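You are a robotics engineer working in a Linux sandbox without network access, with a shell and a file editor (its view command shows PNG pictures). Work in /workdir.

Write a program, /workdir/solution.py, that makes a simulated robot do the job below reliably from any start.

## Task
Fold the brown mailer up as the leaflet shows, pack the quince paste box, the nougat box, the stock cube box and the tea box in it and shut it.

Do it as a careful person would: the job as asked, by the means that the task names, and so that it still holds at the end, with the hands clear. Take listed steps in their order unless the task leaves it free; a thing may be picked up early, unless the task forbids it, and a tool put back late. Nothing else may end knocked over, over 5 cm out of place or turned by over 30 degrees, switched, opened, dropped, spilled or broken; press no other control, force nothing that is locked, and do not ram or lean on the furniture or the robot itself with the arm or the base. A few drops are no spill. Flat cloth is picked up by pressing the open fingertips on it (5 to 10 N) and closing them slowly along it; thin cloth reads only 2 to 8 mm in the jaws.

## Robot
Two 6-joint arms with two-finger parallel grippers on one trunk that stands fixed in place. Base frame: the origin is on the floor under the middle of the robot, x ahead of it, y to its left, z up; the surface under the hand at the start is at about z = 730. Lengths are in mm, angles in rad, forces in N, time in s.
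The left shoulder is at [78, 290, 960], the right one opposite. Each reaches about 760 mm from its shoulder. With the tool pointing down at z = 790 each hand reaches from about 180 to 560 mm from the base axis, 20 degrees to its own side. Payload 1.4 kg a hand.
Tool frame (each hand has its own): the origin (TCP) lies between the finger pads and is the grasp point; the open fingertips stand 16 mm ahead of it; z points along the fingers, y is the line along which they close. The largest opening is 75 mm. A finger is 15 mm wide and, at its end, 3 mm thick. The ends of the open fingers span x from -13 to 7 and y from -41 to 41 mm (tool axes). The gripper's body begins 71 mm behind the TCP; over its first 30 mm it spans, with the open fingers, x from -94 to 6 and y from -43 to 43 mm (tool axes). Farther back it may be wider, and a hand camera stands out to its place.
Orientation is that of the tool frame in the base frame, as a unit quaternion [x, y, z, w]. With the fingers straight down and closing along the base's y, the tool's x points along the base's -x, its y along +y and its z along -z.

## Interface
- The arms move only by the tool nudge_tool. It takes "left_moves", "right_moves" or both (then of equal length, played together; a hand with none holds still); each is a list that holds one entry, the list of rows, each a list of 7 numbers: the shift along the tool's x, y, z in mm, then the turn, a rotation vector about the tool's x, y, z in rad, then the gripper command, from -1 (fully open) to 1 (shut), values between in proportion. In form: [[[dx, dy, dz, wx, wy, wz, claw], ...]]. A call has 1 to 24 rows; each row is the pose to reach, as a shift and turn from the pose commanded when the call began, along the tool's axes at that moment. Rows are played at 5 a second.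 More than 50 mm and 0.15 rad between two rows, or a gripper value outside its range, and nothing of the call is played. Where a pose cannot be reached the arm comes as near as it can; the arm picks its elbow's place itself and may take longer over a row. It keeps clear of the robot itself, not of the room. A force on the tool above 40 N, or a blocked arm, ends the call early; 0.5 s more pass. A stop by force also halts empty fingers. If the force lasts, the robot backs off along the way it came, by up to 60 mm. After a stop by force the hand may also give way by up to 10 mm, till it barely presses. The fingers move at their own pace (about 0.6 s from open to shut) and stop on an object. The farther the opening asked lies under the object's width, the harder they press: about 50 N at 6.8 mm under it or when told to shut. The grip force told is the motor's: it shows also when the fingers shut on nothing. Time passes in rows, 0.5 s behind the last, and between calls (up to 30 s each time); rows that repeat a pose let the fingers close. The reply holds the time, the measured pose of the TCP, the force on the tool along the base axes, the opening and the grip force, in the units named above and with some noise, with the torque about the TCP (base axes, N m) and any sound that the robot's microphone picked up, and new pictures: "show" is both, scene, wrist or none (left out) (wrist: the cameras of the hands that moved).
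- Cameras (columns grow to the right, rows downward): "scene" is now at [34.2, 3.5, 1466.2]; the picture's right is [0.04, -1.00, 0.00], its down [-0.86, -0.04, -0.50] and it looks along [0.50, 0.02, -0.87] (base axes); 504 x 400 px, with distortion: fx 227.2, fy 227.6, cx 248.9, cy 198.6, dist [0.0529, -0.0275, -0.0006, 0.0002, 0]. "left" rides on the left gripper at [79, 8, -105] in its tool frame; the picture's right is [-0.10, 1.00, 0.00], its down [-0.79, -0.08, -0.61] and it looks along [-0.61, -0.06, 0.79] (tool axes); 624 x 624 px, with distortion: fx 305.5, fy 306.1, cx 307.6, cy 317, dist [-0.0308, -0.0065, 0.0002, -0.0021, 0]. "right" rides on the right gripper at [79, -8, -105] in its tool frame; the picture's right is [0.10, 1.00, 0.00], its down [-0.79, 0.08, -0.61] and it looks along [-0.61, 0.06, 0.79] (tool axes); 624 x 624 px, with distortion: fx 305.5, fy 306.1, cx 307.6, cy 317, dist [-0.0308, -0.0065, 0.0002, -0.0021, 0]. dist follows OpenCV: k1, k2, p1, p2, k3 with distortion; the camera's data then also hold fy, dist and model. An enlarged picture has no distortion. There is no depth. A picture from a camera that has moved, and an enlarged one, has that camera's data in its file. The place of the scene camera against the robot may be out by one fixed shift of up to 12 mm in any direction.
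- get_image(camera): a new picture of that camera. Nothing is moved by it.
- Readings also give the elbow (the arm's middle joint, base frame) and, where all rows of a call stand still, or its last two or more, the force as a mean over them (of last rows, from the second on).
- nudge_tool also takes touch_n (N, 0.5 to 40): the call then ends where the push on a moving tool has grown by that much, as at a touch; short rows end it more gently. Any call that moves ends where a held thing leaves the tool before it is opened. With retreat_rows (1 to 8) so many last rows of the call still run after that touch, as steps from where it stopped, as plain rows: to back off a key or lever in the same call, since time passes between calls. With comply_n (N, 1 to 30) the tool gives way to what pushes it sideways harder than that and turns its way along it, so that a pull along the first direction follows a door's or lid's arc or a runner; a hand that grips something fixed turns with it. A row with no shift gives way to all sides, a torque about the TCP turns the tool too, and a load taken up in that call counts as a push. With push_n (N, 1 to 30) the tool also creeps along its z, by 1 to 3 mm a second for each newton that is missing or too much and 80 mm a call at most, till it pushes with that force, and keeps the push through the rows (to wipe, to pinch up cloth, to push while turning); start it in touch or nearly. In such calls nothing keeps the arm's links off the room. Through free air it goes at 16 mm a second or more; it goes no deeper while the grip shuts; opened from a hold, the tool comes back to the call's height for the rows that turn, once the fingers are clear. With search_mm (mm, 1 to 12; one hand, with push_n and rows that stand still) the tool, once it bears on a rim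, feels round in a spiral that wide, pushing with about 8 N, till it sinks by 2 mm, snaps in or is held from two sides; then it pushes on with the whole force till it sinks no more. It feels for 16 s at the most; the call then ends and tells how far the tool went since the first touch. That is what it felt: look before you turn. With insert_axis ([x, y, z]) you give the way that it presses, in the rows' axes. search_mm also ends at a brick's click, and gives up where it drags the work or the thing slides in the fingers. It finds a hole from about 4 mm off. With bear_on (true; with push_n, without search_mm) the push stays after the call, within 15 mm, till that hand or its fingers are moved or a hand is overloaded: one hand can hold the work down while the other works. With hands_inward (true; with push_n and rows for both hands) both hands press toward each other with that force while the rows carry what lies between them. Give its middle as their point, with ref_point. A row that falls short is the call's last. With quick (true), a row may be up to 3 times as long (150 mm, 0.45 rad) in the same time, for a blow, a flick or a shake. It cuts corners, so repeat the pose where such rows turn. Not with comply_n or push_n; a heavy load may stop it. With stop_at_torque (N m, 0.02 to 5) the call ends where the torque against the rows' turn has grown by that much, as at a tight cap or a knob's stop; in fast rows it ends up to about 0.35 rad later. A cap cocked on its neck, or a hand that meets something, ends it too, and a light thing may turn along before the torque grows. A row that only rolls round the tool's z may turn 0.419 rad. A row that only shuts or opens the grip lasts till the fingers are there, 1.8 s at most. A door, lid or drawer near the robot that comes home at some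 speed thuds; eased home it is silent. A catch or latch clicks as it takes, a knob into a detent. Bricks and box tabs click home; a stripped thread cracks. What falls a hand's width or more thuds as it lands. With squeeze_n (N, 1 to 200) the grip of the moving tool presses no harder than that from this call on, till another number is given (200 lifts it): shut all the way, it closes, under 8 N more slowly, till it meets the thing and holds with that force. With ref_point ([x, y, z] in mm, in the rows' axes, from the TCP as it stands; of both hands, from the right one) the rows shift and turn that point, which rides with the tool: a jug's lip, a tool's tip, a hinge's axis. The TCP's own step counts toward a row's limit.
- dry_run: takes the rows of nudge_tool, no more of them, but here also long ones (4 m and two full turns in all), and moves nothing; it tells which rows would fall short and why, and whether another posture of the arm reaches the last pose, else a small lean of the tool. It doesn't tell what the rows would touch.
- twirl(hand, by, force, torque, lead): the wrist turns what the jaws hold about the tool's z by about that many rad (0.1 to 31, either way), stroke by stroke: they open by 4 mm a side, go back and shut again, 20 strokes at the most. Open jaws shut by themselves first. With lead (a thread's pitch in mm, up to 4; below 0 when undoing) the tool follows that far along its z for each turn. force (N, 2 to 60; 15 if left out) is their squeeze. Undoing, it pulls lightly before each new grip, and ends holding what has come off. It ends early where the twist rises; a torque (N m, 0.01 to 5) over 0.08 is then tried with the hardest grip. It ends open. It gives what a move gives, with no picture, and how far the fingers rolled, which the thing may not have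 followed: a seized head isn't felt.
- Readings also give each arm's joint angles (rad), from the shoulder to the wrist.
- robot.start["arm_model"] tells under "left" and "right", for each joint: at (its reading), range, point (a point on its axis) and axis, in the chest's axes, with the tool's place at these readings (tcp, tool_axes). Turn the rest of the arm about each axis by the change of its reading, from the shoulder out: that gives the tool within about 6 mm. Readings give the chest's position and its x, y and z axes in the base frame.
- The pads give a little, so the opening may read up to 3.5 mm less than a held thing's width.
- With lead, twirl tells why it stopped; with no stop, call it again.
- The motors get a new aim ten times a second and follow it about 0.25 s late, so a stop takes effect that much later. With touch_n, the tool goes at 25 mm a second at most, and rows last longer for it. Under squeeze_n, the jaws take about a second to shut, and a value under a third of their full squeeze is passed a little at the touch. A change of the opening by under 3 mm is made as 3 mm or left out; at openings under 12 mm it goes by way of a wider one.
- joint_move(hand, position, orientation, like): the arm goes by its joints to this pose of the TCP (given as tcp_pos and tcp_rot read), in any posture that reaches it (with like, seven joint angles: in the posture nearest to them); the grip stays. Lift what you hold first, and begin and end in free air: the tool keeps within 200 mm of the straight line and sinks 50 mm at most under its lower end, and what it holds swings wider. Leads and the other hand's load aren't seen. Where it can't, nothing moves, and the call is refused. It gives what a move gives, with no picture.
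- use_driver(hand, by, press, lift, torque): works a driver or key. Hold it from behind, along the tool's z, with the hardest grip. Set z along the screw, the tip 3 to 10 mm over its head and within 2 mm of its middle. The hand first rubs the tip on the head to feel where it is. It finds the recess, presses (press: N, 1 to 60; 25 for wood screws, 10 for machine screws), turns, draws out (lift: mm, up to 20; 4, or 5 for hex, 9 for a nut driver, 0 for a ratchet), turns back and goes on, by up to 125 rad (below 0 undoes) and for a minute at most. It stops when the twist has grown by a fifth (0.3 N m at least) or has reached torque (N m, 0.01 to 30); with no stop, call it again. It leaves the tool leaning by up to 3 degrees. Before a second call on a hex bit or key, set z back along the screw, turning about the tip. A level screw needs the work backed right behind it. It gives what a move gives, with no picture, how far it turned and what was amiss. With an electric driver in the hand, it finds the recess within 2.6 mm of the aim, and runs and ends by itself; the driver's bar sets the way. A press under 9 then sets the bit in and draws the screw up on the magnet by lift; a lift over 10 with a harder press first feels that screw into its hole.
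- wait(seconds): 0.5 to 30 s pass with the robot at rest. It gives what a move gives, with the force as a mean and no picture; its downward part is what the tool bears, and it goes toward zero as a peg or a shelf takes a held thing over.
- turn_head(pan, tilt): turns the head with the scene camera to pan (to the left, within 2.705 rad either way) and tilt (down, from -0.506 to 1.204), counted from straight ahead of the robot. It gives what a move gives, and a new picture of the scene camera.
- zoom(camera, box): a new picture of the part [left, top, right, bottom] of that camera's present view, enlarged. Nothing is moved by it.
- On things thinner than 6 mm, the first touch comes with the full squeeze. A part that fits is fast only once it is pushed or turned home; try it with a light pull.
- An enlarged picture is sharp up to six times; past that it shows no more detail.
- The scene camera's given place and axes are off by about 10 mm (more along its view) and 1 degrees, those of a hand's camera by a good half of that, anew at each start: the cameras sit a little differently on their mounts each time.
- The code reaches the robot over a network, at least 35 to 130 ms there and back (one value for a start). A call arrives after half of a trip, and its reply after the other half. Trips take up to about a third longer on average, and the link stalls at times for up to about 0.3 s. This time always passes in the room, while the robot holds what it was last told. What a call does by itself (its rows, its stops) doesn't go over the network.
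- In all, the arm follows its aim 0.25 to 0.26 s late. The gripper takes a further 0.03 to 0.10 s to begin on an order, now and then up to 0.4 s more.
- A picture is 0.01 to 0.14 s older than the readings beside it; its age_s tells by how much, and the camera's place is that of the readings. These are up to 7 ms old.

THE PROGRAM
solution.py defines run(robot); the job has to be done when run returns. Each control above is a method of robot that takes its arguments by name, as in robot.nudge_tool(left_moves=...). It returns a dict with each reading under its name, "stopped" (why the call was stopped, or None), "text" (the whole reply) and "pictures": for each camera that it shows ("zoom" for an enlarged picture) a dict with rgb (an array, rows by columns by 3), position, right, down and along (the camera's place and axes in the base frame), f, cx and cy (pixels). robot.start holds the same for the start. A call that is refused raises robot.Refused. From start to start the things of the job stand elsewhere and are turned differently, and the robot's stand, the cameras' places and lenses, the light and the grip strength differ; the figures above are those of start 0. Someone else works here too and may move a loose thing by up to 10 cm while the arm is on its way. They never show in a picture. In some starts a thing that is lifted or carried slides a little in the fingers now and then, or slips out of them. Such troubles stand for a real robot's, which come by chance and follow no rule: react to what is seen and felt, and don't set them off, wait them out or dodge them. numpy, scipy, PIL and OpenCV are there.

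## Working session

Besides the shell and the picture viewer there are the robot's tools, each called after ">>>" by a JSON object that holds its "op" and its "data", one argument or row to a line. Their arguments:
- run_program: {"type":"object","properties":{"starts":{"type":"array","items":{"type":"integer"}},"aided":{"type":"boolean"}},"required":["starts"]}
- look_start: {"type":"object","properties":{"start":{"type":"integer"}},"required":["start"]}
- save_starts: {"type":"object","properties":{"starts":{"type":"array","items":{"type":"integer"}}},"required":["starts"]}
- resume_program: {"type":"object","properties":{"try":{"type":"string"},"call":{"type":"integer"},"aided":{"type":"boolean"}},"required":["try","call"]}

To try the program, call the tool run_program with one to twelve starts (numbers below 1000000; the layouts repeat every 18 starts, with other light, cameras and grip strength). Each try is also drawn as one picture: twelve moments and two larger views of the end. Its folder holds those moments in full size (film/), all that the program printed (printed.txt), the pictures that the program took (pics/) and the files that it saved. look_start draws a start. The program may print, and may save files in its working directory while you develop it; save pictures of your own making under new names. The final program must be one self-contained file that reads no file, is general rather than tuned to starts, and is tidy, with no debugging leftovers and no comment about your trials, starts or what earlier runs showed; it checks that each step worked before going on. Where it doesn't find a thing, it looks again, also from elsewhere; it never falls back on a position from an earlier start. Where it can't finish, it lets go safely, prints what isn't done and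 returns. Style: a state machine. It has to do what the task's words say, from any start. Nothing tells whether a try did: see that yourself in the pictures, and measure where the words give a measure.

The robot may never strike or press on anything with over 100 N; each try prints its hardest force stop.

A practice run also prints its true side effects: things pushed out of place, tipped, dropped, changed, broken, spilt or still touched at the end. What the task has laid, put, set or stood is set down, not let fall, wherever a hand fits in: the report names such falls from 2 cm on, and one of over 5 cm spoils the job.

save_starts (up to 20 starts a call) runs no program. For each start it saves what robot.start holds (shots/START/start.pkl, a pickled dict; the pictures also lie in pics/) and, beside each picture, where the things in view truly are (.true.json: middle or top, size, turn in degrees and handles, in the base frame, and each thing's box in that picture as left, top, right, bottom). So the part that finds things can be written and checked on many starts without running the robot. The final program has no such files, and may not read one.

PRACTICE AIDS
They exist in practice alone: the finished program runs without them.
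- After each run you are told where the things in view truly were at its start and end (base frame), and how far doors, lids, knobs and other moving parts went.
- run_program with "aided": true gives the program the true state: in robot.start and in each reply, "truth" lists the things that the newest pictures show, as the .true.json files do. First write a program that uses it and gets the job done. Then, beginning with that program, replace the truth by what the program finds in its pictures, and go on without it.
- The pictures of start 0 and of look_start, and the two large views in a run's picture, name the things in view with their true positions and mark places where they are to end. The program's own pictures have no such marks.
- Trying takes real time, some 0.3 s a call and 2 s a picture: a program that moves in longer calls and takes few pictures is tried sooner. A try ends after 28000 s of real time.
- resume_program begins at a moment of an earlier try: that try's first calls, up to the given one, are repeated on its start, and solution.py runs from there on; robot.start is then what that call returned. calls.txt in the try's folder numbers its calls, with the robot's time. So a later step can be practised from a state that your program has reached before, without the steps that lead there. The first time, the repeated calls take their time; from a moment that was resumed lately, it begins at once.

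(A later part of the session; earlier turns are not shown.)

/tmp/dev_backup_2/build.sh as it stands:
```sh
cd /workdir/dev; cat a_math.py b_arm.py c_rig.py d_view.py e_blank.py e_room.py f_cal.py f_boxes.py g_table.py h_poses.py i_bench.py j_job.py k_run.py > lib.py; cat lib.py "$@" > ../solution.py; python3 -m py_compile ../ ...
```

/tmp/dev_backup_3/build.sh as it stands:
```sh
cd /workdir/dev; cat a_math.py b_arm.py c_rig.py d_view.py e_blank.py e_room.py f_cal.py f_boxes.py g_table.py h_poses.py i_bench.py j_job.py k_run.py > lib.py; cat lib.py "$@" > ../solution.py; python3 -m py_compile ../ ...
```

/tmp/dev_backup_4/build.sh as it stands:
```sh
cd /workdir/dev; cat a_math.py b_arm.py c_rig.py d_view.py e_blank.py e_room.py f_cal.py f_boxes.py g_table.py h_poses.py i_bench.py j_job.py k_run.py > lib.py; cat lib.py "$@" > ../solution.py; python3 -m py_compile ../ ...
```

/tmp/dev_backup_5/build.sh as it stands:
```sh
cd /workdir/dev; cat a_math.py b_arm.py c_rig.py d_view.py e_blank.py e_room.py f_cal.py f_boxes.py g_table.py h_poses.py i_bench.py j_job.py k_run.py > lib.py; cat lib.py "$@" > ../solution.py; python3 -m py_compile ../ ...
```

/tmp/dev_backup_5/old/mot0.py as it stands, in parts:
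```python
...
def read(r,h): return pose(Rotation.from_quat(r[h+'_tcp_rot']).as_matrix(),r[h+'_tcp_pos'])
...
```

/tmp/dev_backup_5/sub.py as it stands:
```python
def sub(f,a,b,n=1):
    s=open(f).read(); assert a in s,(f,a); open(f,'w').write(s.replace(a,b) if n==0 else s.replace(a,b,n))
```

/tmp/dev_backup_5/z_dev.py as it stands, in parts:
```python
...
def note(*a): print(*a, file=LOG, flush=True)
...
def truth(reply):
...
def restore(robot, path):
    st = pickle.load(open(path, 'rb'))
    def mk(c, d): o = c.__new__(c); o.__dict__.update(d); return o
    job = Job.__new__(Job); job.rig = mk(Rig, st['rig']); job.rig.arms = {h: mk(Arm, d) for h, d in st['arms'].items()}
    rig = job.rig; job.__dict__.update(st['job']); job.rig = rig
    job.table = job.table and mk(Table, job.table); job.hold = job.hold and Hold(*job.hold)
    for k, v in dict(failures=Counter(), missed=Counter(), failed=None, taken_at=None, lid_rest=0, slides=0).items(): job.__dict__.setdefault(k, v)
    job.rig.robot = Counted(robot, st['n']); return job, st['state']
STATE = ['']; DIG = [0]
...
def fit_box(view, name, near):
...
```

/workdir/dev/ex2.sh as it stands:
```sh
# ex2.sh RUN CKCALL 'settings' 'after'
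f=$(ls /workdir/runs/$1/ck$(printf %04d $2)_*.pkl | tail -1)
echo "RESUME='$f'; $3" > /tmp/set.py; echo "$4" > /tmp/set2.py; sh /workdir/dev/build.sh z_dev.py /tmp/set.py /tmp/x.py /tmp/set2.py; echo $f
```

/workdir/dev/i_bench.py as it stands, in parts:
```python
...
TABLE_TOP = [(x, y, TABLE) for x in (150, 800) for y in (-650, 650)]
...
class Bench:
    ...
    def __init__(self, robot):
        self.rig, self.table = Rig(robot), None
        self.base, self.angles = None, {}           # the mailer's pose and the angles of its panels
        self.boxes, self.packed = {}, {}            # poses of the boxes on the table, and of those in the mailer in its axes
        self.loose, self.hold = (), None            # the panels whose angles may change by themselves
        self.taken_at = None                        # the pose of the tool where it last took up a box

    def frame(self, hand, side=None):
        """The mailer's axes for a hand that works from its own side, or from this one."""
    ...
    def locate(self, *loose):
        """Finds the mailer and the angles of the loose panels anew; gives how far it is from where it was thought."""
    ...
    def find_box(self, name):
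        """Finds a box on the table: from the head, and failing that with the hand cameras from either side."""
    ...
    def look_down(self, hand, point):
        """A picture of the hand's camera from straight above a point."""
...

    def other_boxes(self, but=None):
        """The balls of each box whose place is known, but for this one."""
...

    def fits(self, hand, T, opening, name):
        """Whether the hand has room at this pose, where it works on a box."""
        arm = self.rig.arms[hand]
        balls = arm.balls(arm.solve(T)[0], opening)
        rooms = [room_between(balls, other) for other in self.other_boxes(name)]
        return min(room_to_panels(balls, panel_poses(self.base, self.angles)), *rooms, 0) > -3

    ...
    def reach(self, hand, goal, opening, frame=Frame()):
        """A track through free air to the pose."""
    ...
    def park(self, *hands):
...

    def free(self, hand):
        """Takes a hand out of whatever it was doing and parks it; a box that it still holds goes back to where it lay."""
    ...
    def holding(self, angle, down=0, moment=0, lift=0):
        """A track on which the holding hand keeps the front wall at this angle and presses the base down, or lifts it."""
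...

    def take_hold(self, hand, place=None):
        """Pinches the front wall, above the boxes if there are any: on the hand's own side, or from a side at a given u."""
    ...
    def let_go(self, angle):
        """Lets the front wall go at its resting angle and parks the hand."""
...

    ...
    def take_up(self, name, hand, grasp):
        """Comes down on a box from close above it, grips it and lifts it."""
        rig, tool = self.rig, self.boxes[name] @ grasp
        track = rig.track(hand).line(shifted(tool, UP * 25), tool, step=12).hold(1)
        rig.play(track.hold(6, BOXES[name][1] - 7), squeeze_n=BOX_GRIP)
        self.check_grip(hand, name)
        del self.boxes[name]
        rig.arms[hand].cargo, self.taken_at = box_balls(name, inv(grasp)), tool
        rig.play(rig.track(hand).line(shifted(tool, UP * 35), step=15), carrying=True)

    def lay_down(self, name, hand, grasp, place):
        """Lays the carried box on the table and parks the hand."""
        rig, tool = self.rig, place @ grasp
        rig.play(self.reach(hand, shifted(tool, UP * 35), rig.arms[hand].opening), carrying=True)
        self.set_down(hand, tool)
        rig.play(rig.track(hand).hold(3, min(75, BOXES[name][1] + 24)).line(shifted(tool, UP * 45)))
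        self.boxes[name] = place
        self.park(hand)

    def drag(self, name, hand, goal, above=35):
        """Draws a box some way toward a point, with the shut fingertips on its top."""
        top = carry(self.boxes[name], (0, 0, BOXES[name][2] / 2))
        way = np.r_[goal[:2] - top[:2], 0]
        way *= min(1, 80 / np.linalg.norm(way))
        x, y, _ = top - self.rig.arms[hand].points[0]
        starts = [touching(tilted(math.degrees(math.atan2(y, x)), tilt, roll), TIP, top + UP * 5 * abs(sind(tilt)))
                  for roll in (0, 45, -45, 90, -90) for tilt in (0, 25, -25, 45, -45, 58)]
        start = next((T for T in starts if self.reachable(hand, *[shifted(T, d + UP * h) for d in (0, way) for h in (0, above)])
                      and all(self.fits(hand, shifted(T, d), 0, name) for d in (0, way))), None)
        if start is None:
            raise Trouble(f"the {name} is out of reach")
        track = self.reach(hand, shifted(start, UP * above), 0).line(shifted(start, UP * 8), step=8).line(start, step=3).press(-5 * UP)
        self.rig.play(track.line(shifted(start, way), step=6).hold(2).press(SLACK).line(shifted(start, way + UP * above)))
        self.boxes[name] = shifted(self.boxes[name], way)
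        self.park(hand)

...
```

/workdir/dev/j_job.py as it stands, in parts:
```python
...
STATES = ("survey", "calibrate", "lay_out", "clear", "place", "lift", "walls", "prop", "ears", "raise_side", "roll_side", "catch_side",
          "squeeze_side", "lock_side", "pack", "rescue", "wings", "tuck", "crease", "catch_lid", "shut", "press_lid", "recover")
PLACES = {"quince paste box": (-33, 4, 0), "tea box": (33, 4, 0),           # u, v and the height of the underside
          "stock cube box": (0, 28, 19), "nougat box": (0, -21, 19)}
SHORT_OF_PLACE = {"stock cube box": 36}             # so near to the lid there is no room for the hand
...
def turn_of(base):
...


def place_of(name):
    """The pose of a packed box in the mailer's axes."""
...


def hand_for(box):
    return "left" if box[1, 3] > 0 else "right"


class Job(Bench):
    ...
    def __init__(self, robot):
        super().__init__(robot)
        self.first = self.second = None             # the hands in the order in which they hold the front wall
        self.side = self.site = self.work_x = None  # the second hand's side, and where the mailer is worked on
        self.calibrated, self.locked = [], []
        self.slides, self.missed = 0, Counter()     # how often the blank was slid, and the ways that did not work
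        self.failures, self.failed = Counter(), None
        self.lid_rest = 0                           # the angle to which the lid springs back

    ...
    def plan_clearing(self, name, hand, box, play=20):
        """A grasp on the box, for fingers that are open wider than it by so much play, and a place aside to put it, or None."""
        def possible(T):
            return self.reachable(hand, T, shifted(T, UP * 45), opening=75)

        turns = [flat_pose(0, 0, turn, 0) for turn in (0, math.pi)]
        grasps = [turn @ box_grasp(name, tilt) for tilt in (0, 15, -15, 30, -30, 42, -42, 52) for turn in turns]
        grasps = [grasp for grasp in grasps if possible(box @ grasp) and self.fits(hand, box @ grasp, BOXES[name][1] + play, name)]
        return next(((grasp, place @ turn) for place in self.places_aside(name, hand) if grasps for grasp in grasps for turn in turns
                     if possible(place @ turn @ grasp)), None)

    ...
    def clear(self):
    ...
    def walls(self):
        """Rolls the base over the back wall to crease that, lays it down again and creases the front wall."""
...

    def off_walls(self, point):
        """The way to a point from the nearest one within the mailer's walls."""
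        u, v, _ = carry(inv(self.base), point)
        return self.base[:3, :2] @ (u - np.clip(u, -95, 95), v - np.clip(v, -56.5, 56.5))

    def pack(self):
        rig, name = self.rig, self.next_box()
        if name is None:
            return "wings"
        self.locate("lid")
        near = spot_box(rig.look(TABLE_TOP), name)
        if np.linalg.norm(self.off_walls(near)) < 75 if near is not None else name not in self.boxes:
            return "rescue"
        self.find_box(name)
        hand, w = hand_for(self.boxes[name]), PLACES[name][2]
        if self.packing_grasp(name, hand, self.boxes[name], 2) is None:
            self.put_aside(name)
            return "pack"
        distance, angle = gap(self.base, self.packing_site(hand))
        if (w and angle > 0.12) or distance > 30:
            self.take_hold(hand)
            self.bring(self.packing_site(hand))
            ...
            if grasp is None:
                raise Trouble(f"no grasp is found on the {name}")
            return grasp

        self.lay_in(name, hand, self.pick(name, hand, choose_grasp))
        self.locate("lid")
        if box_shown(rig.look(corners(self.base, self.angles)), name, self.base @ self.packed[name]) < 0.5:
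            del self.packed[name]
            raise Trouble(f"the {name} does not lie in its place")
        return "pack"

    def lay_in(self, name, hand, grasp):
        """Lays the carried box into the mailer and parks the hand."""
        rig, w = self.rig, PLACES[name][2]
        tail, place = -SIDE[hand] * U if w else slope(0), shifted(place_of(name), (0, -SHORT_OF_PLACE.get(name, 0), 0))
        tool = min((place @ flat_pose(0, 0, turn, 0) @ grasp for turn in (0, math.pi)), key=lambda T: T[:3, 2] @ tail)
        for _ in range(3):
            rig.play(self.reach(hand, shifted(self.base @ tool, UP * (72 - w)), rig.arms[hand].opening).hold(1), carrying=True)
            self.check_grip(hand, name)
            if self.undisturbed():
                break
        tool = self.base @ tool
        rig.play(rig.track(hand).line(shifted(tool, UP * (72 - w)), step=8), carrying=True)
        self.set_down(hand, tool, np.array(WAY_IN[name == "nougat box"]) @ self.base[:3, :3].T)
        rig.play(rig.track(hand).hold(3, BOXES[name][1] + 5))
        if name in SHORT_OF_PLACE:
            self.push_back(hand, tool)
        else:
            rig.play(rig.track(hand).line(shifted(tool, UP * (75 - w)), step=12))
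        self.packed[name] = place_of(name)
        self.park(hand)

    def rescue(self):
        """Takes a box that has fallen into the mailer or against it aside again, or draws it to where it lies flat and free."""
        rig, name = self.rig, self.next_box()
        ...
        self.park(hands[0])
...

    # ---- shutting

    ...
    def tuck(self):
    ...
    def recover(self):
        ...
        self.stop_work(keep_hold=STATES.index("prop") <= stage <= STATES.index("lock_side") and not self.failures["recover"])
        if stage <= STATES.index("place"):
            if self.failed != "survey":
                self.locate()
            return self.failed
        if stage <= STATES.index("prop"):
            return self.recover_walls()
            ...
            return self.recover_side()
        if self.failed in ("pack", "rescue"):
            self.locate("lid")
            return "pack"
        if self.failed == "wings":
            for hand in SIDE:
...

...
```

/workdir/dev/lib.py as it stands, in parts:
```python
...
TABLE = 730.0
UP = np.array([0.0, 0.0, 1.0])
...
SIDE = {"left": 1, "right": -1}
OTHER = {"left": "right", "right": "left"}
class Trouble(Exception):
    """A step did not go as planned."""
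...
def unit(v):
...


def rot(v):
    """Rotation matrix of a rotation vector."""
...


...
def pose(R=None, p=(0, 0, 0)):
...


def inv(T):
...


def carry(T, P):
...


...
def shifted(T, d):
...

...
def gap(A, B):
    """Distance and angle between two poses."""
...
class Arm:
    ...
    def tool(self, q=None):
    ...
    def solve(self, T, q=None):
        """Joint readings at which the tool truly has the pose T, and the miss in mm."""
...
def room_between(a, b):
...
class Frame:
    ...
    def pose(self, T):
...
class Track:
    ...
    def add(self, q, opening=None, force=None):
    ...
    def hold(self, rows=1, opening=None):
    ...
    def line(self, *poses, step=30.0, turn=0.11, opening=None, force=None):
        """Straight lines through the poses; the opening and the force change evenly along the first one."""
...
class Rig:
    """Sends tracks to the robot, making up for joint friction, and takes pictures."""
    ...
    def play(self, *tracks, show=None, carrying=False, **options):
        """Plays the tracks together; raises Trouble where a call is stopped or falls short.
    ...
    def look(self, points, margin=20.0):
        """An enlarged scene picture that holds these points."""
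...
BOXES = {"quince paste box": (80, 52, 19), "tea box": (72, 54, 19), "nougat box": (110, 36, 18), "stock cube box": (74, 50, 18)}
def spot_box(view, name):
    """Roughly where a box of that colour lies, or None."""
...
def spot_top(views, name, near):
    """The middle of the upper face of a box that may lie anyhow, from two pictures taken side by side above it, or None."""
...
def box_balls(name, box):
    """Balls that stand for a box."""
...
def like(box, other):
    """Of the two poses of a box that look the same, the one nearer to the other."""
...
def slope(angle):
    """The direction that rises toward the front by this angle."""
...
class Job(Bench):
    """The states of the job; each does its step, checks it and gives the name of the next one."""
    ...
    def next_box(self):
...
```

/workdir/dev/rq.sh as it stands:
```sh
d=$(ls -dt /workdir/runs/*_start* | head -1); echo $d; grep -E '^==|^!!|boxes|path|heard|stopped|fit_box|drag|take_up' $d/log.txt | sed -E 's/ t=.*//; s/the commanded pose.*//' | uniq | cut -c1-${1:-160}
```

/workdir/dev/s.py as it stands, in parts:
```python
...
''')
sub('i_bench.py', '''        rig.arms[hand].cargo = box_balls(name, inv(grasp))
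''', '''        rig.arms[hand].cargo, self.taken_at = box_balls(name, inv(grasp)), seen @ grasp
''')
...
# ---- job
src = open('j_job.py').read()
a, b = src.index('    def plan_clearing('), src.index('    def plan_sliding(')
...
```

```bash
cd /workdir/dev; cat > /tmp/e.py <<'E'
import re
s = open('i_bench.py').read()
s = re.sub(r'LOW_WAYS = .*\n', '''LOW_WAYS = (((-90, 230, 15, 0), (-70, 190, 15, 0)),                 # by stages round the lid, for a hand that carries a box
            ((-95, 150, 20, 0), (-100, 90, 20, 0)), ((-75, 30, 22, 0), (-55, 10, 22, 0)))
''', s)
open('i_bench.py', 'w').write(s)
E
python3 /tmp/e.py; sh build.sh; python3 paths.py 170_ 151_ 149_ | cut -c1-200
```

```text
170_start210 quin l n=14 top= 94 room= 6 tilt=11 0.6s | tea  r n=14 top= 74 room= 4 tilt= 2 0.1s | stoc l n=24 top= 97 room=14 tilt= 3 0.5s | noug r n=20 top= 97 room=28 tilt= 2 0.4s
170_start215 quin l n=16 top= 98 room= 4 tilt= 4 0.4s | tea  r n=14 top= 74 room= 3 tilt= 1 0.1s | stoc l n=19 top= 96 room=13 tilt= 0 0.5s | noug r n=19 top= 97 room=26 tilt= 1 0.3s
170_start216 quin l n=14 top= 94 room= 6 tilt=11 0.6s | tea  r n=15 top= 74 room= 5 tilt= 1 0.1s | stoc l n=19 top= 97 room=14 tilt= 1 0.4s | noug r n=20 top= 98 room=28 tilt= 1 0.3s
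170_start217 quin l n=17 top= 99 room= 3 tilt= 4 0.4s | tea  r n=14 top= 74 room= 2 tilt= 1 0.1s | stoc l n=17 top= 96 room=12 tilt= 0 0.4s | noug r n=20 top= 98 room=26 tilt= 2 0.4s
170_start218 quin l n=15 top= 99 room= 4 tilt= 6 0.5s | tea  r n=15 top= 91 room= 2 tilt= 1 0.1s | stoc l n=19 top= 97 room=13 tilt= 1 0.4s | noug r n=20 top= 97 room=27 tilt= 1 0.3s
170_start219 quin l n=18 top= 99 room= 4 tilt= 9 0.6s | tea  r n=14 top= 74 room= 3 tilt= 1 0.1s | stoc l n=25 top= 97 room=13 tilt= 4 0.5s | noug r n=20 top= 97 room=28 tilt= 1 0.3s
151_start200 quin l n=15 top= 99 room= 3 tilt= 5 0.4s | tea  r n=15 top= 91 room= 2 tilt= 1 0.1s | stoc l n=20 top= 97 room=12 tilt= 1 0.4s | noug r n=20 top= 97 room=26 tilt= 1 0.3s
151_start201 quin l n=18 top= 99 room= 5 tilt= 9 0.6s | tea  r n=14 top= 74 room= 4 tilt= 1 0.1s | stoc l n=24 top= 97 room=14 tilt= 3 0.5s | noug r n=20 top= 96 room=28 tilt= 1 0.4s
151_start202 quin l n=17 top=100 room= 6 tilt= 6 0.5s | tea  r n=16 top= 91 room= 4 tilt= 1 0.1s | stoc l n=17 top= 96 room=14 tilt= 0 0.4s | noug r n=20 top= 97 room=27 tilt= 2 0.3s
151_start203 quin l n=15 top= 99 room= 5 tilt= 5 0.4s | tea  r n=13 top= 74 room= 3 tilt= 1 0.1s | stoc l n=19 top= 96 room=13 tilt= 1 0.4s | noug r n=20 top= 97 room=27 tilt= 2 0.5s
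151_start204 quin l n=15 top=100 room= 4 tilt= 6 0.5s | tea  r n=14 top= 74 room= 3 tilt= 1 0.1s | stoc l n=19 top= 97 room=13 tilt= 1 0.5s | noug r n=20 top= 96 room=27 tilt= 2 0.4s
151_start205 quin l n=16 top= 99 room= 5 tilt= 5 0.5s | tea  r n=15 top= 74 room= 4 tilt= 2 0.1s | stoc l n=19 top= 97 room=13 tilt= 1 0.4s | noug r n=20 top= 97 room=27 tilt= 1 0.4s
151_start206 quin l n=14 top= 94 room= 5 tilt=11 0.7s | tea  r n=13 top= 74 room= 4 tilt= 1 0.1s | stoc l n=19 top= 97 room=14 tilt= 1 0.4s | noug r n=20 top= 97 room=28 tilt= 2 0.4s
151_start207 quin l n=15 top= 98 room= 4 tilt= 5 0.4s | tea  r n=14 top= 74 room= 3 tilt= 1 0.1s | stoc l n=19 top= 96 room=13 tilt= 1 0.4s | noug r n=20 top= 98 room=26 tilt= 2 0.4s
151_start208 quin l n=15 top= 99 room= 4 tilt= 5 0.4s | tea  r n=15 top= 74 room= 3 tilt= 2 0.1s | stoc l n=19 top= 97 room=13 tilt= 1 0.4s | noug r n=20 top= 98 room=26 tilt= 1 0.3s
149_start104 quin l n=17 top=100 room= 5 tilt= 5 0.4s | tea  r n=14 top= 74 room= 4 tilt= 1 0.1s | stoc l n=19 top= 97 room=13 tilt= 1 0.4s | noug r n=20 top= 98 room=28 tilt= 1 0.3s
/149_start80 quin l n=18 top= 98 room= 4 tilt= 7 0.6s | tea  r n=13 top= 74 room= 3 tilt= 1 0.1s | stoc l n=17 top= 97 room=13 tilt= 0 0.4s | noug r n=20 top= 97 room=27 tilt= 2 0.4s
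/149_start81 quin l n=15 top= 99 room= 5 tilt= 5 0.4s | tea  r n=14 top= 74 room= 4 tilt= 1 0.1s | stoc l n=19 top= 96 room=14 tilt= 1 0.4s | noug r n=20 top= 98 room=27 tilt= 2 0.4s
/149_start82 quin l n=14 top= 94 room= 4 tilt=11 0.6s | tea  r n=15 top= 74 room= 3 tilt= 2 0.1s | stoc l n=19 top= 97 room=13 tilt= 1 0.4s | noug r n=20 top= 98 room=26 tilt= 2 0.4s
/149_start85 quin l n=16 top= 98 room= 5 tilt= 8 0.6s | tea  r n=15 top= 91 room= 3 tilt= 1 0.1s | stoc l n=19 top= 97 room=13 tilt= 1 0.4s | noug r n=20 top= 97 room=27 tilt= 2 0.4s
/149_start88 quin l n=16 top= 98 room= 4 tilt= 4 0.4s | tea  r n=14 top= 91 room= 3 tilt= 1 0.1s | stoc l n=19 top= 96 room=13 tilt= 1 0.4s | noug r n=20 top= 97 room=27 tilt= 2 0.4s
```

```bash
cd /workdir/dev; cat > /tmp/e.py <<'E'
from sub import sub
s = open('j_job.py').read()
a, b = s.index('    def rescue(self):'), s.index('    # ---- shutting')
s = s[:a] + '''    def off_others(self, name, point):
        """The shortest way to a point from another box on the table or from within the mailer's walls."""
        u, v, _ = carry(inv(self.base), point)
        ways = [(point - box[:3, 3]) * (1, 1, 0) for other, box in self.boxes.items() if other != name]
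        ways += [self.base[:3, :2] @ (u - np.clip(u, -95, 95), v - np.clip(v, -56.5, 56.5))] if self.locked else []
        return min(ways, key=np.linalg.norm)

    def may_stay(self, name, box):
        """Whether a box that has fallen into the mailer leaves room for the other boxes, the wings and the tuck."""
        box, place = inv(self.base) @ box, place_of(name)
        distance, angle = gap(like(box, place), place)
        u, v, w = box_balls(name, box)[:, :3].T
        last = len(self.packed) == len(PLACES) - 1
        return (distance < 8 and angle < 0.15) or (last and np.abs(u).max() < 70 and -38 < v.min() < 20 and w.max() < 36)

    def rescue(self):
        """Finds a box that has slipped from the fingers; takes it aside, or draws it to where it lies flat and free."""
        rig, name, sequel = self.rig, self.in_work, "pack" if self.locked else "clear"
        near, (_, width, height) = spot_box(rig.look(TABLE_TOP), name), BOXES[name]
        if near is None:
            near = carry(self.base, (0, 0, 0)) if self.locked else self.taken_at[:3, 3]
        elif np.linalg.norm(self.off_others(name, near)) > 80 and fit_box(rig.look(near, 75), name, near) is not None:
            self.in_work = None
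            return sequel
        self.boxes.pop(name, None)
        u, v, _ = carry(inv(self.base), near)
        inside = not self.off_others(name, near).any()
        hands = list(SIDE)[::1 if (u < 0 if inside else near[1] > 0) else -1]
        views = [self.look_down(hands[0], carry(self.base, (u + step, min(v, 15) if inside else v, 0))) for step in (-40, 40)]
        self.park(hands[0])
        top = spot_top(views, name, near)
        if top is None:
            self.find_box(name)
            self.in_work = None
            return sequel
        layers = round((top[2] - height - TABLE - 1) / 19)
        box = fit_box(views[0], name, np.r_[top[:2], TABLE + 1 + 19 * layers])
        if box is not None and self.locked and self.may_stay(name, box):
            self.packed[name], self.in_work = inv(self.base) @ box, None
            return sequel
        self.boxes[name] = pose(None, top - UP * height / 2) if box is None else box
        for hand in hands if box is not None and self.failures["rescue"] % 2 == 0 else ():
            plan = self.plan_clearing(name, hand, box, 10)
            if plan:
                rig.play(self.reach(hand, shifted(box @ plan[0], UP * 60), width + 12).hold(2))
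                self.take_up(name, hand, plan[0])
                self.lay_down(name, hand, *plan)
                return sequel
        self.draw_free(name, hands[0], top)
        return "rescue"

    def draw_free(self, name, hand, top):
        """Draws a box off what it touches; one in the mailer, which the other hand holds, toward its place there."""
        outward, self.draws = self.off_others(name, top), self.draws + 1
        above = max(35, TABLE + 95 - top[2]) if self.locked else 35
        if outward.any():
            self.drag(name, hand, top + rot(UP * 0.5 * (-1) ** self.draws) @ unit(outward) * 80, above)
            return
        self.take_hold(OTHER[hand])
        self.rig.play(self.holding(89, 8, 100))
        self.drag(name, hand, carry(self.base, release_place(name)[:3, 3]), above)
        self.let_go(89)
        self.locate("lid")

''' + s[b:]
a, b = s.index('    def off_walls(self, point):'), s.index('    def pack(self):')
s = s[:a] + s[b:]
open('j_job.py', 'w').write(s)
sub('j_job.py', '''        self.locate("lid")
        near = spot_box(rig.look(TABLE_TOP), name)
        if np.linalg.norm(self.off_walls(near)) < 75 if near is not None else name not in self.boxes:
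            return "rescue"
        self.find_box(name)''', '''        self.locate("lid")
        self.find_box(name)''')
sub('j_job.py', '''            raise Trouble(f"the {name} does not lie in its place")
        return "pack"
''', '''            raise Trouble(f"the {name} does not lie in its place")
        self.in_work = None
        return "pack"
''')
sub('j_job.py', '''        tail, place = -SIDE[hand] * U if w else slope(0), shifted(place_of(name), (0, -SHORT_OF_PLACE.get(name, 0), 0))
''', '''        tail, place = -SIDE[hand] * U if w else slope(0), release_place(name)
''')
sub('j_job.py', '''def hand_for(box):''', '''def release_place(name):
    """The pose in the mailer's axes in which the fingers have room to leave a box."""
    return shifted(place_of(name), (0, -SHORT_OF_PLACE.get(name, 0), 0))


def hand_for(box):''')
sub('j_job.py', '''        self.slides, self.missed = 0, Counter()     # how often the blank was slid, and the ways that did not work
''', '''        self.slides, self.missed = 0, Counter()     # how often the blank was slid, and the ways that did not work
        self.draws = 0                              # how often a fallen box was drawn
''')
sub('j_job.py', '''        if stage <= STATES.index("place"):
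            if self.failed != "survey":
                self.locate()
            return self.failed
''', '''        if self.failed in ("clear", "pack", "rescue"):
            self.locate(*self.loose)
            return "rescue" if self.in_work else "pack" if self.locked else "clear"
        if stage <= STATES.index("place"):
            if self.failed != "survey":
                self.locate()
            return self.failed
''')
sub('j_job.py', '''        if self.failed in ("pack", "rescue"):
            self.locate("lid")
            return "pack"
''', '')
sub('j_job.py', '''self.fits(hand, box @ grasp, BOXES[name][1] + play, name)]''', '''self.fits(hand, box @ grasp, BOXES[name][1] + np.array([0, play]), name)]''')
sub('i_bench.py', '''        self.taken_at = None                        # the pose of the tool where it last took up a box
''', '''        self.taken_at = None                        # the pose of the tool where it last took up a box
        self.in_work = None                         # that box, till it is known to lie where it should
''')
sub('i_bench.py', '''    def fits(self, hand, T, opening, name):
        """Whether the hand has room at this pose, where it works on a box."""
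        arm = self.rig.arms[hand]
        balls = arm.balls(arm.solve(T)[0], opening)
        rooms = [room_between(balls, other) for other in self.other_boxes(name)]
''', '''    def fits(self, hand, T, openings, name):
        """Whether the hand has room at this pose and with these openings, where it works on a box."""
        arm, other = self.rig.arms[hand], self.rig.arms[OTHER[hand]]
        q = arm.solve(T)[0]
        balls = np.concatenate([arm.balls(q, opening) for opening in openings])
        rooms = [room_between(balls, thing) for thing in self.other_boxes(name)]
        rooms.append(room_between(balls, other.balls(other.q, other.opening)) - 18)
''')
sub('i_bench.py', '''self.fits(hand, shifted(T, d), 0, name)''', '''self.fits(hand, shifted(T, d), [0], name)''')
sub('i_bench.py', '''        track = rig.track(hand).line(shifted(tool, UP * 25), tool, step=12).hold(1)
''', '''        self.in_work, self.taken_at = name, tool
        track = rig.track(hand).line(shifted(tool, UP * 25), tool, step=12).hold(1)
''')
sub('i_bench.py', '''        rig.arms[hand].cargo, self.taken_at = box_balls(name, inv(grasp)), tool
''', '''        rig.arms[hand].cargo = box_balls(name, inv(grasp))
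''')
sub('i_bench.py', '''        self.boxes[name] = place
        self.park(hand)''', '''        self.boxes[name], self.in_work = place, None
        self.park(hand)''')
sub('z_dev.py', 'slides=0)', 'slides=0, in_work=None, draws=0)')
E
PYTHONPATH=. python3 /tmp/e.py; cat > /tmp/x.py <<'E'
DROP = []          # [caller, test on the box's place in the mailer's axes (u, v, w) and base axes]
_fine = Rig.play
def dropping(rig, *tracks, **k):
    if DROP and k.get('carrying') and any(f.name == DROP[0] for f in traceback.extract_stack()):
        t = tracks[0]; job = JOB[0]; rows = [(t.arm.q, t.arm.opening, t.arm.force)] + t.rows
        for i, s in itertools.product(range(1, len(rows)), np.linspace(0.1, 1, 10)):
            q = rows[i - 1][0] + s * (rows[i][0] - rows[i - 1][0]); p = carry(t.arm.tool(q), t.arm.cargo[:, :3].mean(0))
            if DROP[1](*carry(inv(job.base), p), p):
                note('path drop at', carry(inv(job.base), p), p, 'row', i, 'of', len(t.rows)); t.rows = t.rows[:i - 1]; t.add(q)
                t.hold(1).hold(4, 75); _fine(rig, t); DROP.clear(); raise Trouble('injected drop')
    return _fine(rig, *tracks, **k)
Rig.play = dropping
_say = say
def say(rig, tag=''):
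    _say(rig, tag); th = truth(rig.robot.last)[0]; B = JOB[0].base
    if 'FAIL' in tag or 'END' in tag or STATE[0] in ('pack', 'rescue'):
        note('      boxes', ' '.join(f"{n.split()[0]}={carry(inv(B), th[n]['centre']).round().astype(int)}/{th[n].get('tilt')}/{(th[n].get('yaw') - turn_of(B) + 90) % 180:.0f}" for n in BOXES if n in th and np.linalg.norm(carry(inv(B), th[n]['centre'])) < 260))
E
sh ex2.sh 170_start215 276 "STOP='wings'" "DROP[:]=['lay_in', lambda u,v,w,p: abs(u)<88]"
```

```text
/workdir/runs/170_start215/ck0276_pack.pkl
```

>>> {"op": "resume_program", "data": {
  "try": "170_start215",
  "call": 276,
  "aided": true
}}

```text
start 215: the program ran to its end; ended at 692 s after 74 calls; force stops 0; side effects: none; picture: runs/172_start215/film.png
truly, at the start (base frame, mm): brown mailer middle [317.0, 74.0, 731.0], turned -79.0 degrees; quince paste box middle [451.0, 347.0, 739.0], turned -64.0 degrees; brown mailer inside top [321.0, 75.0, 733.0], turned -79.0 degrees; nougat box middle [286.0, -312.0, 739.0], turned 72.0 degrees; stock cube box middle [260.0, 424.0, 739.0], turned 1.0 degrees; tea box middle [490.0, -204.0, 739.0], turned -142.0 degrees; brown mailer left outer wall middle [294.0, 199.0, 731.0], turned to -0.0 degrees (shut 90.0, open 0.0); brown mailer left back ear middle [377.0, 207.0, 731.0], turned to 0.0 degrees (shut 90.0, open 0.0); brown mailer left wall top middle [288.0, 230.0, 731.0], turned to 0.0 degrees (shut 90.0, open 0.0); brown mailer left inner wall middle [282.0, 261.0, 731.0], turned to 0.0 degrees (shut 90.0, open 0.0); brown mailer left front ear middle [213.0, 176.0, 731.0], turned to -0.0 degrees (shut 90.0, open 0.0); brown mailer left lid wing middle [464.0, 212.0, 731.0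], turned to 0.0 degrees (shut 90.0, open 0.0); brown mailer back wall middle [401.0, 90.0, 731.0], turned to -0.0 degrees (shut 90.0, open 0.0); brown mailer right front ear middle [257.0, -59.0, 731.0], turned to -0.0 degrees (shut 90.0, open 0.0); brown mailer right outer wall middle [341.0, -51.0, 731.0], turned to -0.0 degrees (shut 90.0, open 0.0); brown mailer right wall top middle [347.0, -82.0, 731.0], turned to 0.0 degrees (shut 90.0, open 0.0)
truly, at the end (base frame, mm): brown mailer middle [413.0, 7.0, 731.0], turned -116.0 degrees; quince paste box middle [433.0, 36.0, 742.0], turned 153.0 degrees; brown mailer inside top [416.0, 5.0, 733.0], turned -116.0 degrees; nougat box middle [395.0, 22.0, 761.0], turned 64.0 degrees; stock cube box middle [438.0, -10.0, 761.0], turned -116.0 degrees; tea box middle [410.0, -28.0, 742.0], turned 153.0 degrees; brown mailer right lid wing middle [418.0, -116.0, 844.0], turned to -1.1 degrees (shut 90.0, open 0.0); brown mailer right wall top middle [371.0, -78.0, 788.0], turned to 92.7 degrees (shut 90.0, open 0.0); brown mailer right outer wall middle [369.0, -81.0, 760.0], turned to 89.5 degrees (shut 90.0, open 0.0); brown mailer right inner wall middle [372.0, -75.0, 760.0], turned to 86.6 degrees (shut 90.0, open 0.0)
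truly, parts that move: brown mailer left outer wall turns from 90 (shut) to 0 (open) degrees: -0 at the start, -0 to 89.5 on the way, 89.5 at the end; brown mailer left back ear turns from 90 (shut) to 0 (open) degrees: 0 at the start, 0 to 0 on the way, 0 at the end; brown mailer left wall top turns from 90 (shut) to 0 (open) degrees: 0 at the start, 0 to 92.1 on the way, 92 at the end; brown mailer left inner wall turns from 90 (shut) to 0 (open) degrees: 0 at the start, 0 to 87.3 on the way, 87.3 at the end; brown mailer left front ear turns from 90 (shut) to 0 (open) degrees: -0 at the start, -0 to 89.5 on the way, 89.5 at the end; brown mailer left lid wing turns from 90 (shut) to 0 (open) degrees: 0 at the start, -1 to 0 on the way, -1 at the end; brown mailer back wall turns from 90 (shut) to 0 (open) degrees: -0 at the start, -0 to 89.5 on the way, 89.3 at the end; brown mailer right front ear turns from 90 (shut) to 0 (open) degrees: -0 at the start, -0 to 89.5 on the way, 89.5 at the end
!! 283 pack injected drop pack:2016,lay_in:2030,dropping:2507
pack: injected drop
!! 301 rescue a move was cut short: stopped in row 16 (left hand): the held thing left the tool; the commanded pose is now t rescue:2091,lay_down:1486,dropping:2508,fine:2466,play:398
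rescue: a move was cut short: stopped in row 16 (left hand): the held thing left the tool; the commanded pose is now the measured one
```

```bash
cd /workdir/dev; sh rq.sh 150
```

```text
/workdir/runs/172_start215
== pack call 276
      boxes quince=[-41  -1  11]/0/90 tea=[26  6 11]/0/90
[279]   fit_box stock cube box (array([354.3, 523.5, 739. ]), 179.7) | true [346.0, 528.0, 739.0] 0.0 0
[280]   fit_box stock cube box (array([347.5, 524.5, 739. ]), 0.4) | true [346.0, 528.0, 739.0] 0.0 0
path drop at [-87.3 -40.7 104. ] [349.6  57.1 835.4] row 16 of 21
!! pack Trouble('injected drop') pack:2016,lay_in:2030,dropping:2507
      boxes quince=[-41  -1  11]/0/90 tea=[26  6 11]/0/90 stock=[-90 -47  68]/2/179
== recover call 284
== rescue call 291
[295]   fit_box stock cube box (array([351.2,  54.7, 797. ]), 115.1) | true [343.0, 57.0, 799.0] -65.0 2
   <299> heard: thud | stopped in row 16 (left hand): the held thing left the tool; 
!! rescue Trouble('a move was cut short: stopped in row 16 (left hand): the held thing left the tool; 
      boxes quince=[-41   0  11]/0/91 tea=[26 10 11]/0/91
== recover call 302
== rescue call 309
[311]   fit_box stock cube box (array([429. , 316.5, 739. ]), -23.4) | true [421.0, 321.0, 739.0] -24.0 0
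== pack call 311
      boxes quince=[-42  -1  11]/0/90 tea=[26  7 11]/0/90
[314]   fit_box stock cube box (array([429. , 316.3, 739. ]), 156.3) | true [421.0, 321.0, 739.0] -24.0 0
[315]   fit_box stock cube box (array([426. , 317.4, 739. ]), 156.8) | true [421.0, 321.0, 739.0] -24.0 0
      boxes quince=[-42  -1  11]/0/90 tea=[26  7 11]/0/90 stock=[ -6 -17  81]/1/180
      boxes quince=[-42   0  11]/0/90 tea=[25  7 11]/0/90 stock=[-4 22 30]/0/2
== pack call 326
      boxes quince=[-42   0  11]/0/90 tea=[25  7 11]/0/90 stock=[-3 22 30]/0/2
[329]   fit_box nougat box (array([ 486.9, -435.3,  739. ]), -179.8) | true [479.0, -432.0, 739.0] 0.0 0
      boxes quince=[-42   0  11]/0/90 tea=[25  7 11]/0/90 stock=[-4 22 30]/0/2
      boxes quince=[-34  -4  11]/0/89 tea=[33  4 11]/0/89 stock=[ 5 19 30]/0/2
[338]   fit_box nougat box (array([ 478.8, -433.4,  739. ]), 179.2) | true [479.0, -432.0, 739.0] 0.0 0
      boxes quince=[-34  -4  11]/0/89 tea=[33  4 11]/0/89 nougat=[ -4 -32  79]/1/0 stock=[ 5 19 30]/0/2
      boxes quince=[-34  -4  11]/0/89 tea=[33  4 11]/0/89 nougat=[ -5 -32  30]/0/0 stock=[ 5 21 30]/0/0
== pack call 349
== wings call 349
      boxes quince=[-34  -4  11]/0/89 tea=[33  4 11]/0/89 nougat=[ -5 -32  30]/0/0 stock=[ 5 21 30]/0/0
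```

```bash
cd /workdir/dev; sed -i "s/grep -E '^==|^!!|boxes|path|heard|stopped|fit_box|drag|take_up' \$d\/log.txt/grep -E '^==|^!!|boxes|path|heard|stopped|fit_box|drag' \$d\/log.txt/" rq.sh; cat >> /tmp/x.py <<'E'
_pack = Job.pack
def pack(job):
    if not DROP and job.next_box() != FIRST[0] and FIRST[0]: raise KeyboardInterrupt
    FIRST[0] = job.next_box(); return _pack(job)
FIRST = [None]; Job.pack = pack
E
sh ex2.sh 170_start215 276 "STOP='wings'" "DROP[:]=['lay_in', lambda u,v,w,p: abs(u)<70]"
```

```text
/workdir/runs/170_start215/ck0276_pack.pkl
```

>>> {"op": "resume_program", "data": {
  "try": "170_start215",
  "call": 276,
  "aided": true
}}

```text
start 215: the program ran to its end; ended at 673 s after 60 calls; force stops 0; side effects: none; picture: runs/173_start215/film.png
truly, at the start (base frame, mm): brown mailer middle [317.0, 74.0, 731.0], turned -79.0 degrees; quince paste box middle [451.0, 347.0, 739.0], turned -64.0 degrees; brown mailer inside top [321.0, 75.0, 733.0], turned -79.0 degrees; nougat box middle [286.0, -312.0, 739.0], turned 72.0 degrees; stock cube box middle [260.0, 424.0, 739.0], turned 1.0 degrees; tea box middle [490.0, -204.0, 739.0], turned -142.0 degrees; brown mailer left outer wall middle [294.0, 199.0, 731.0], turned to -0.0 degrees (shut 90.0, open 0.0); brown mailer left back ear middle [377.0, 207.0, 731.0], turned to 0.0 degrees (shut 90.0, open 0.0); brown mailer left wall top middle [288.0, 230.0, 731.0], turned to 0.0 degrees (shut 90.0, open 0.0); brown mailer left inner wall middle [282.0, 261.0, 731.0], turned to 0.0 degrees (shut 90.0, open 0.0); brown mailer left front ear middle [213.0, 176.0, 731.0], turned to -0.0 degrees (shut 90.0, open 0.0); brown mailer left lid wing middle [464.0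, 212.0, 731.0], turned to 0.0 degrees (shut 90.0, open 0.0); brown mailer back wall middle [401.0, 90.0, 731.0], turned to -0.0 degrees (shut 90.0, open 0.0); brown mailer right front ear middle [257.0, -59.0, 731.0], turned to -0.0 degrees (shut 90.0, open 0.0); brown mailer right outer wall middle [341.0, -51.0, 731.0], turned to -0.0 degrees (shut 90.0, open 0.0); brown mailer right wall top middle [347.0, -82.0, 731.0], turned to 0.0 degrees (shut 90.0, open 0.0)
truly, at the end (base frame, mm): brown mailer middle [416.0, 4.0, 731.0], turned -117.0 degrees; quince paste box middle [436.0, 33.0, 742.0], turned 153.0 degrees; brown mailer inside top [419.0, 3.0, 733.0], turned -117.0 degrees; nougat box middle [479.0, -432.0, 739.0], turned 0.0 degrees; stock cube box middle [440.0, -10.0, 761.0], turned -120.0 degrees; tea box middle [413.0, -31.0, 742.0], turned 153.0 degrees; brown mailer right lid wing middle [420.0, -118.0, 844.0], turned to -1.1 degrees (shut 90.0, open 0.0); brown mailer right wall top middle [373.0, -81.0, 788.0], turned to 92.8 degrees (shut 90.0, open 0.0); brown mailer right outer wall middle [372.0, -84.0, 760.0], turned to 89.5 degrees (shut 90.0, open 0.0); brown mailer right inner wall middle [375.0, -77.0, 760.0], turned to 86.5 degrees (shut 90.0, open 0.0)
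truly, parts that move: brown mailer left outer wall turns from 90 (shut) to 0 (open) degrees: -0 at the start, -0 to 89.5 on the way, 89.5 at the end; brown mailer left back ear turns from 90 (shut) to 0 (open) degrees: 0 at the start, 0 to 0 on the way, 0 at the end; brown mailer left wall top turns from 90 (shut) to 0 (open) degrees: 0 at the start, 0 to 92.1 on the way, 92.1 at the end; brown mailer left inner wall turns from 90 (shut) to 0 (open) degrees: 0 at the start, 0 to 87.2 on the way, 87.2 at the end; brown mailer left front ear turns from 90 (shut) to 0 (open) degrees: -0 at the start, -0 to 89.5 on the way, 89.5 at the end; brown mailer left lid wing turns from 90 (shut) to 0 (open) degrees: 0 at the start, -1 to 0 on the way, -1 at the end; brown mailer back wall turns from 90 (shut) to 0 (open) degrees: -0 at the start, -0 to 89.5 on the way, 89.5 at the end; brown mailer right front ear turns from 90 (shut) to 0 (open) degrees: -0 at the start, -0 to 89.5 on the way, 89.5 at the end
!! 283 pack injected drop pack:2016,lay_in:2030,dropping:2507
pack: injected drop
!! 295 rescue the stock cube box is out of reach rescue:2093,draw_free:2101,drag:1503
rescue: the stock cube box is out of reach
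```

```bash
cd /workdir/dev; sh rq.sh 130; sh ex2.sh 170_start215 260 "STOP='wings'" "DROP[:]=['lay_in', lambda u,v,w,p: abs(u)<80]"
```

```text
/workdir/runs/173_start215
== pack call 276
      boxes quince=[-41  -1  11]/0/90 tea=[26  6 11]/0/90
[279]   fit_box stock cube box (array([354.3, 523.5, 739. ]), 179.7) | true [346.0, 528.0, 739.0] 0.0 0
[280]   fit_box stock cube box (array([347.4, 524.5, 739. ]), -179.6) | true [346.0, 528.0, 739.0] 0.0 0
path drop at [-68.3 -55.1 104.3] [345.2  33.8 835.7] row 17 of 21
!! pack Trouble('injected drop') pack:2016,lay_in:2030,dropping:2507
      boxes quince=[-41  -1  11]/0/90 tea=[26  6 11]/0/90 stock=[ -72 -108    8]/180/1
== recover call 284
== rescue call 291
[295]   fit_box stock cube box (array([304.9,   9.7, 740. ]), 117.4) | true [296.0, 13.0, 739.0] -63.0 180
!! rescue Trouble('the stock cube box is out of reach') rescue:2093,draw_free:2101,drag:1503
      boxes quince=[-42  -1  11]/0/90 tea=[26  6 11]/0/90 stock=[ -72 -108    8]/180/1
== recover call 296
== rescue call 302
[306]   fit_box stock cube box (array([304.9,   9.9, 740. ]), 117.8) | true [296.0, 13.0, 739.0] -63.0 180
== rescue call 310
[312]   fit_box stock cube box (array([265.2, -43.1, 739. ]), 116.1) | true [256.0, -39.0, 739.0] -63.0 180
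== pack call 312
      boxes quince=[-41  -1  11]/0/90 tea=[26  6 11]/0/90 stock=[ -43 -167    8]/180/1
[315]   fit_box stock cube box (array([265.2, -43.1, 739. ]), 116.2) | true [256.0, -39.0, 739.0] -63.0 180
      boxes quince=[-41  -1  11]/0/90 tea=[26  6 11]/0/90 stock=[ -43 -167    8]/180/1
      boxes quince=[-34  -4  11]/0/90 tea=[33  4 11]/0/90 stock=[ 111 -130    8]/180/54
[324]   fit_box stock cube box (array([262.8, -42.8, 739. ]), 116.8) | true [256.0, -39.0, 739.0] -63.0 180
      boxes quince=[-34  -4  11]/0/90 tea=[33  4 11]/0/90 stock=[  0 -16  82]/179/180
      boxes quince=[-34  -4  11]/0/90 tea=[34  4 11]/0/90 stock=[ 3 19 30]/180/177
/workdir/runs/170_start215/ck0260_pack.pkl
```

>>> {"op": "resume_program", "data": {
  "try": "170_start215",
  "call": 260,
  "aided": true
}}

```text
start 215: the program ran to its end; ended at 566 s after 20 calls; force stops 0; side effects: ob tea was dropped, not set down; tea box was let fall 5 cm into its place; picture: runs/174_start215/film.png
truly, at the start (base frame, mm): brown mailer middle [317.0, 74.0, 731.0], turned -79.0 degrees; quince paste box middle [451.0, 347.0, 739.0], turned -64.0 degrees; brown mailer inside top [321.0, 75.0, 733.0], turned -79.0 degrees; nougat box middle [286.0, -312.0, 739.0], turned 72.0 degrees; stock cube box middle [260.0, 424.0, 739.0], turned 1.0 degrees; tea box middle [490.0, -204.0, 739.0], turned -142.0 degrees; brown mailer left outer wall middle [294.0, 199.0, 731.0], turned to -0.0 degrees (shut 90.0, open 0.0); brown mailer left back ear middle [377.0, 207.0, 731.0], turned to 0.0 degrees (shut 90.0, open 0.0); brown mailer left wall top middle [288.0, 230.0, 731.0], turned to 0.0 degrees (shut 90.0, open 0.0); brown mailer left inner wall middle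 [282.0, 261.0, 731.0], turned to 0.0 degrees (shut 90.0, open 0.0); brown mailer left front ear middle [213.0, 176.0, 731.0], turned to -0.0 degrees (shut 90.0, open 0.0); brown mailer left lid wing middle [464.0, 212.0, 731.0], turned to 0.0 degrees (shut 90.0, open 0.0); brown mailer back wall middle [401.0, 90.0, 731.0], turned to -0.0 degrees (shut 90.0, open 0.0); brown mailer right front ear middle [257.0, -59.0, 731.0], turned to -0.0 degrees (shut 90.0, open 0.0); brown mailer right outer wall middle [341.0, -51.0, 731.0], turned to -0.0 degrees (shut 90.0, open 0.0); brown mailer right wall top middle [347.0, -82.0, 731.0], turned to 0.0 degrees (shut 90.0, open 0.0)
truly, at the end (base frame, mm): brown mailer middle [416.0, 1.0, 731.0], turned -64.0 degrees; quince paste box middle [406.0, 34.0, 742.0], turned -155.0 degrees; brown mailer inside top [420.0, 2.0, 733.0], turned -64.0 degrees; nougat box middle [479.0, -432.0, 739.0], turned 0.0 degrees; stock cube box middle [346.0, 528.0, 739.0], turned 0.0 degrees; tea box middle [432.0, -24.0, 742.0], turned -153.0 degrees; brown mailer left lid wing middle [420.0, 123.0, 844.0], turned to -1.0 degrees (shut 90.0, open 0.0); brown mailer left wall top middle [374.0, 86.0, 788.0], turned to 92.1 degrees (shut 90.0, open 0.0); brown mailer left back ear middle [403.0, 100.0, 759.0], turned to 89.5 degrees (shut 90.0, open 0.0); brown mailer left outer wall middle [373.0, 89.0, 760.0], turned to 89.5 degrees (shut 90.0, open 0.0); brown mailer right front ear middle [430.0, -99.0, 759.0], turned to 89.5 degrees (shut 90.0, open 0.0); brown mailer left inner wall middle [376.0, 83.0, 760.0], turned to 87.1 degrees (shut 90.0, open 0.0)
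truly, parts that move: brown mailer left outer wall turns from 90 (shut) to 0 (open) degrees: -0 at the start, -2.3 to 90.6 on the way, 89.5 at the end; brown mailer left back ear turns from 90 (shut) to 0 (open) degrees: 0 at the start, 0 to 91.4 on the way, 89.5 at the end; brown mailer left wall top turns from 90 (shut) to 0 (open) degrees: 0 at the start, 0 to 92.8 on the way, 92.1 at the end; brown mailer left inner wall turns from 90 (shut) to 0 (open) degrees: 0 at the start, 0 to 104.2 on the way, 87.1 at the end; brown mailer left front ear turns from 90 (shut) to 0 (open) degrees: -0 at the start, -0 to 92.2 on the way, 89.5 at the end; brown mailer left lid wing turns from 90 (shut) to 0 (open) degrees: 0 at the start, -1.2 to 0.7 on the way, -1 at the end; brown mailer back wall turns from 90 (shut) to 0 (open) degrees: -0 at the start, -0.1 to 138.2 on the way, 89.5 at the end; brown mailer right front ear turns from 90 (shut) to 0 (open) degrees: -0 at the start, -0 to 90.6 on the way, 89.5 at the end
!! 267 pack injected drop pack:2016,lay_in:2030,dropping:2507
pack: injected drop
```

```bash
cd /workdir/dev; sh rq.sh 130
```

```text
/workdir/runs/174_start215
== pack call 260
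      boxes quince=[-41  -1  11]/0/90
[263]   fit_box tea box (array([ 353.7, -436.1,  739.5]), -179.9) | true [346.0, -433.0, 739.0] 180.0 0
[264]   fit_box tea box (array([ 346.2, -434.4,  739.5]), -0.7) | true [346.0, -433.0, 739.0] 180.0 0
path drop at [76.7 -3.6 79.7] [456.  -73.2 811.1] row 13 of 15
!! pack Trouble('injected drop') pack:2016,lay_in:2030,dropping:2507
      boxes quince=[-41  -1  11]/0/90 tea=[22 -2 11]/180/91
== recover call 268
== rescue call 275
[279]   fit_box tea box (array([440. , -26.4, 740.5]), 27.0) | true [432.0, -24.0, 742.0] -153.0 180
      boxes quince=[-41   0  11]/0/89 tea=[22 -3 11]/180/91
```

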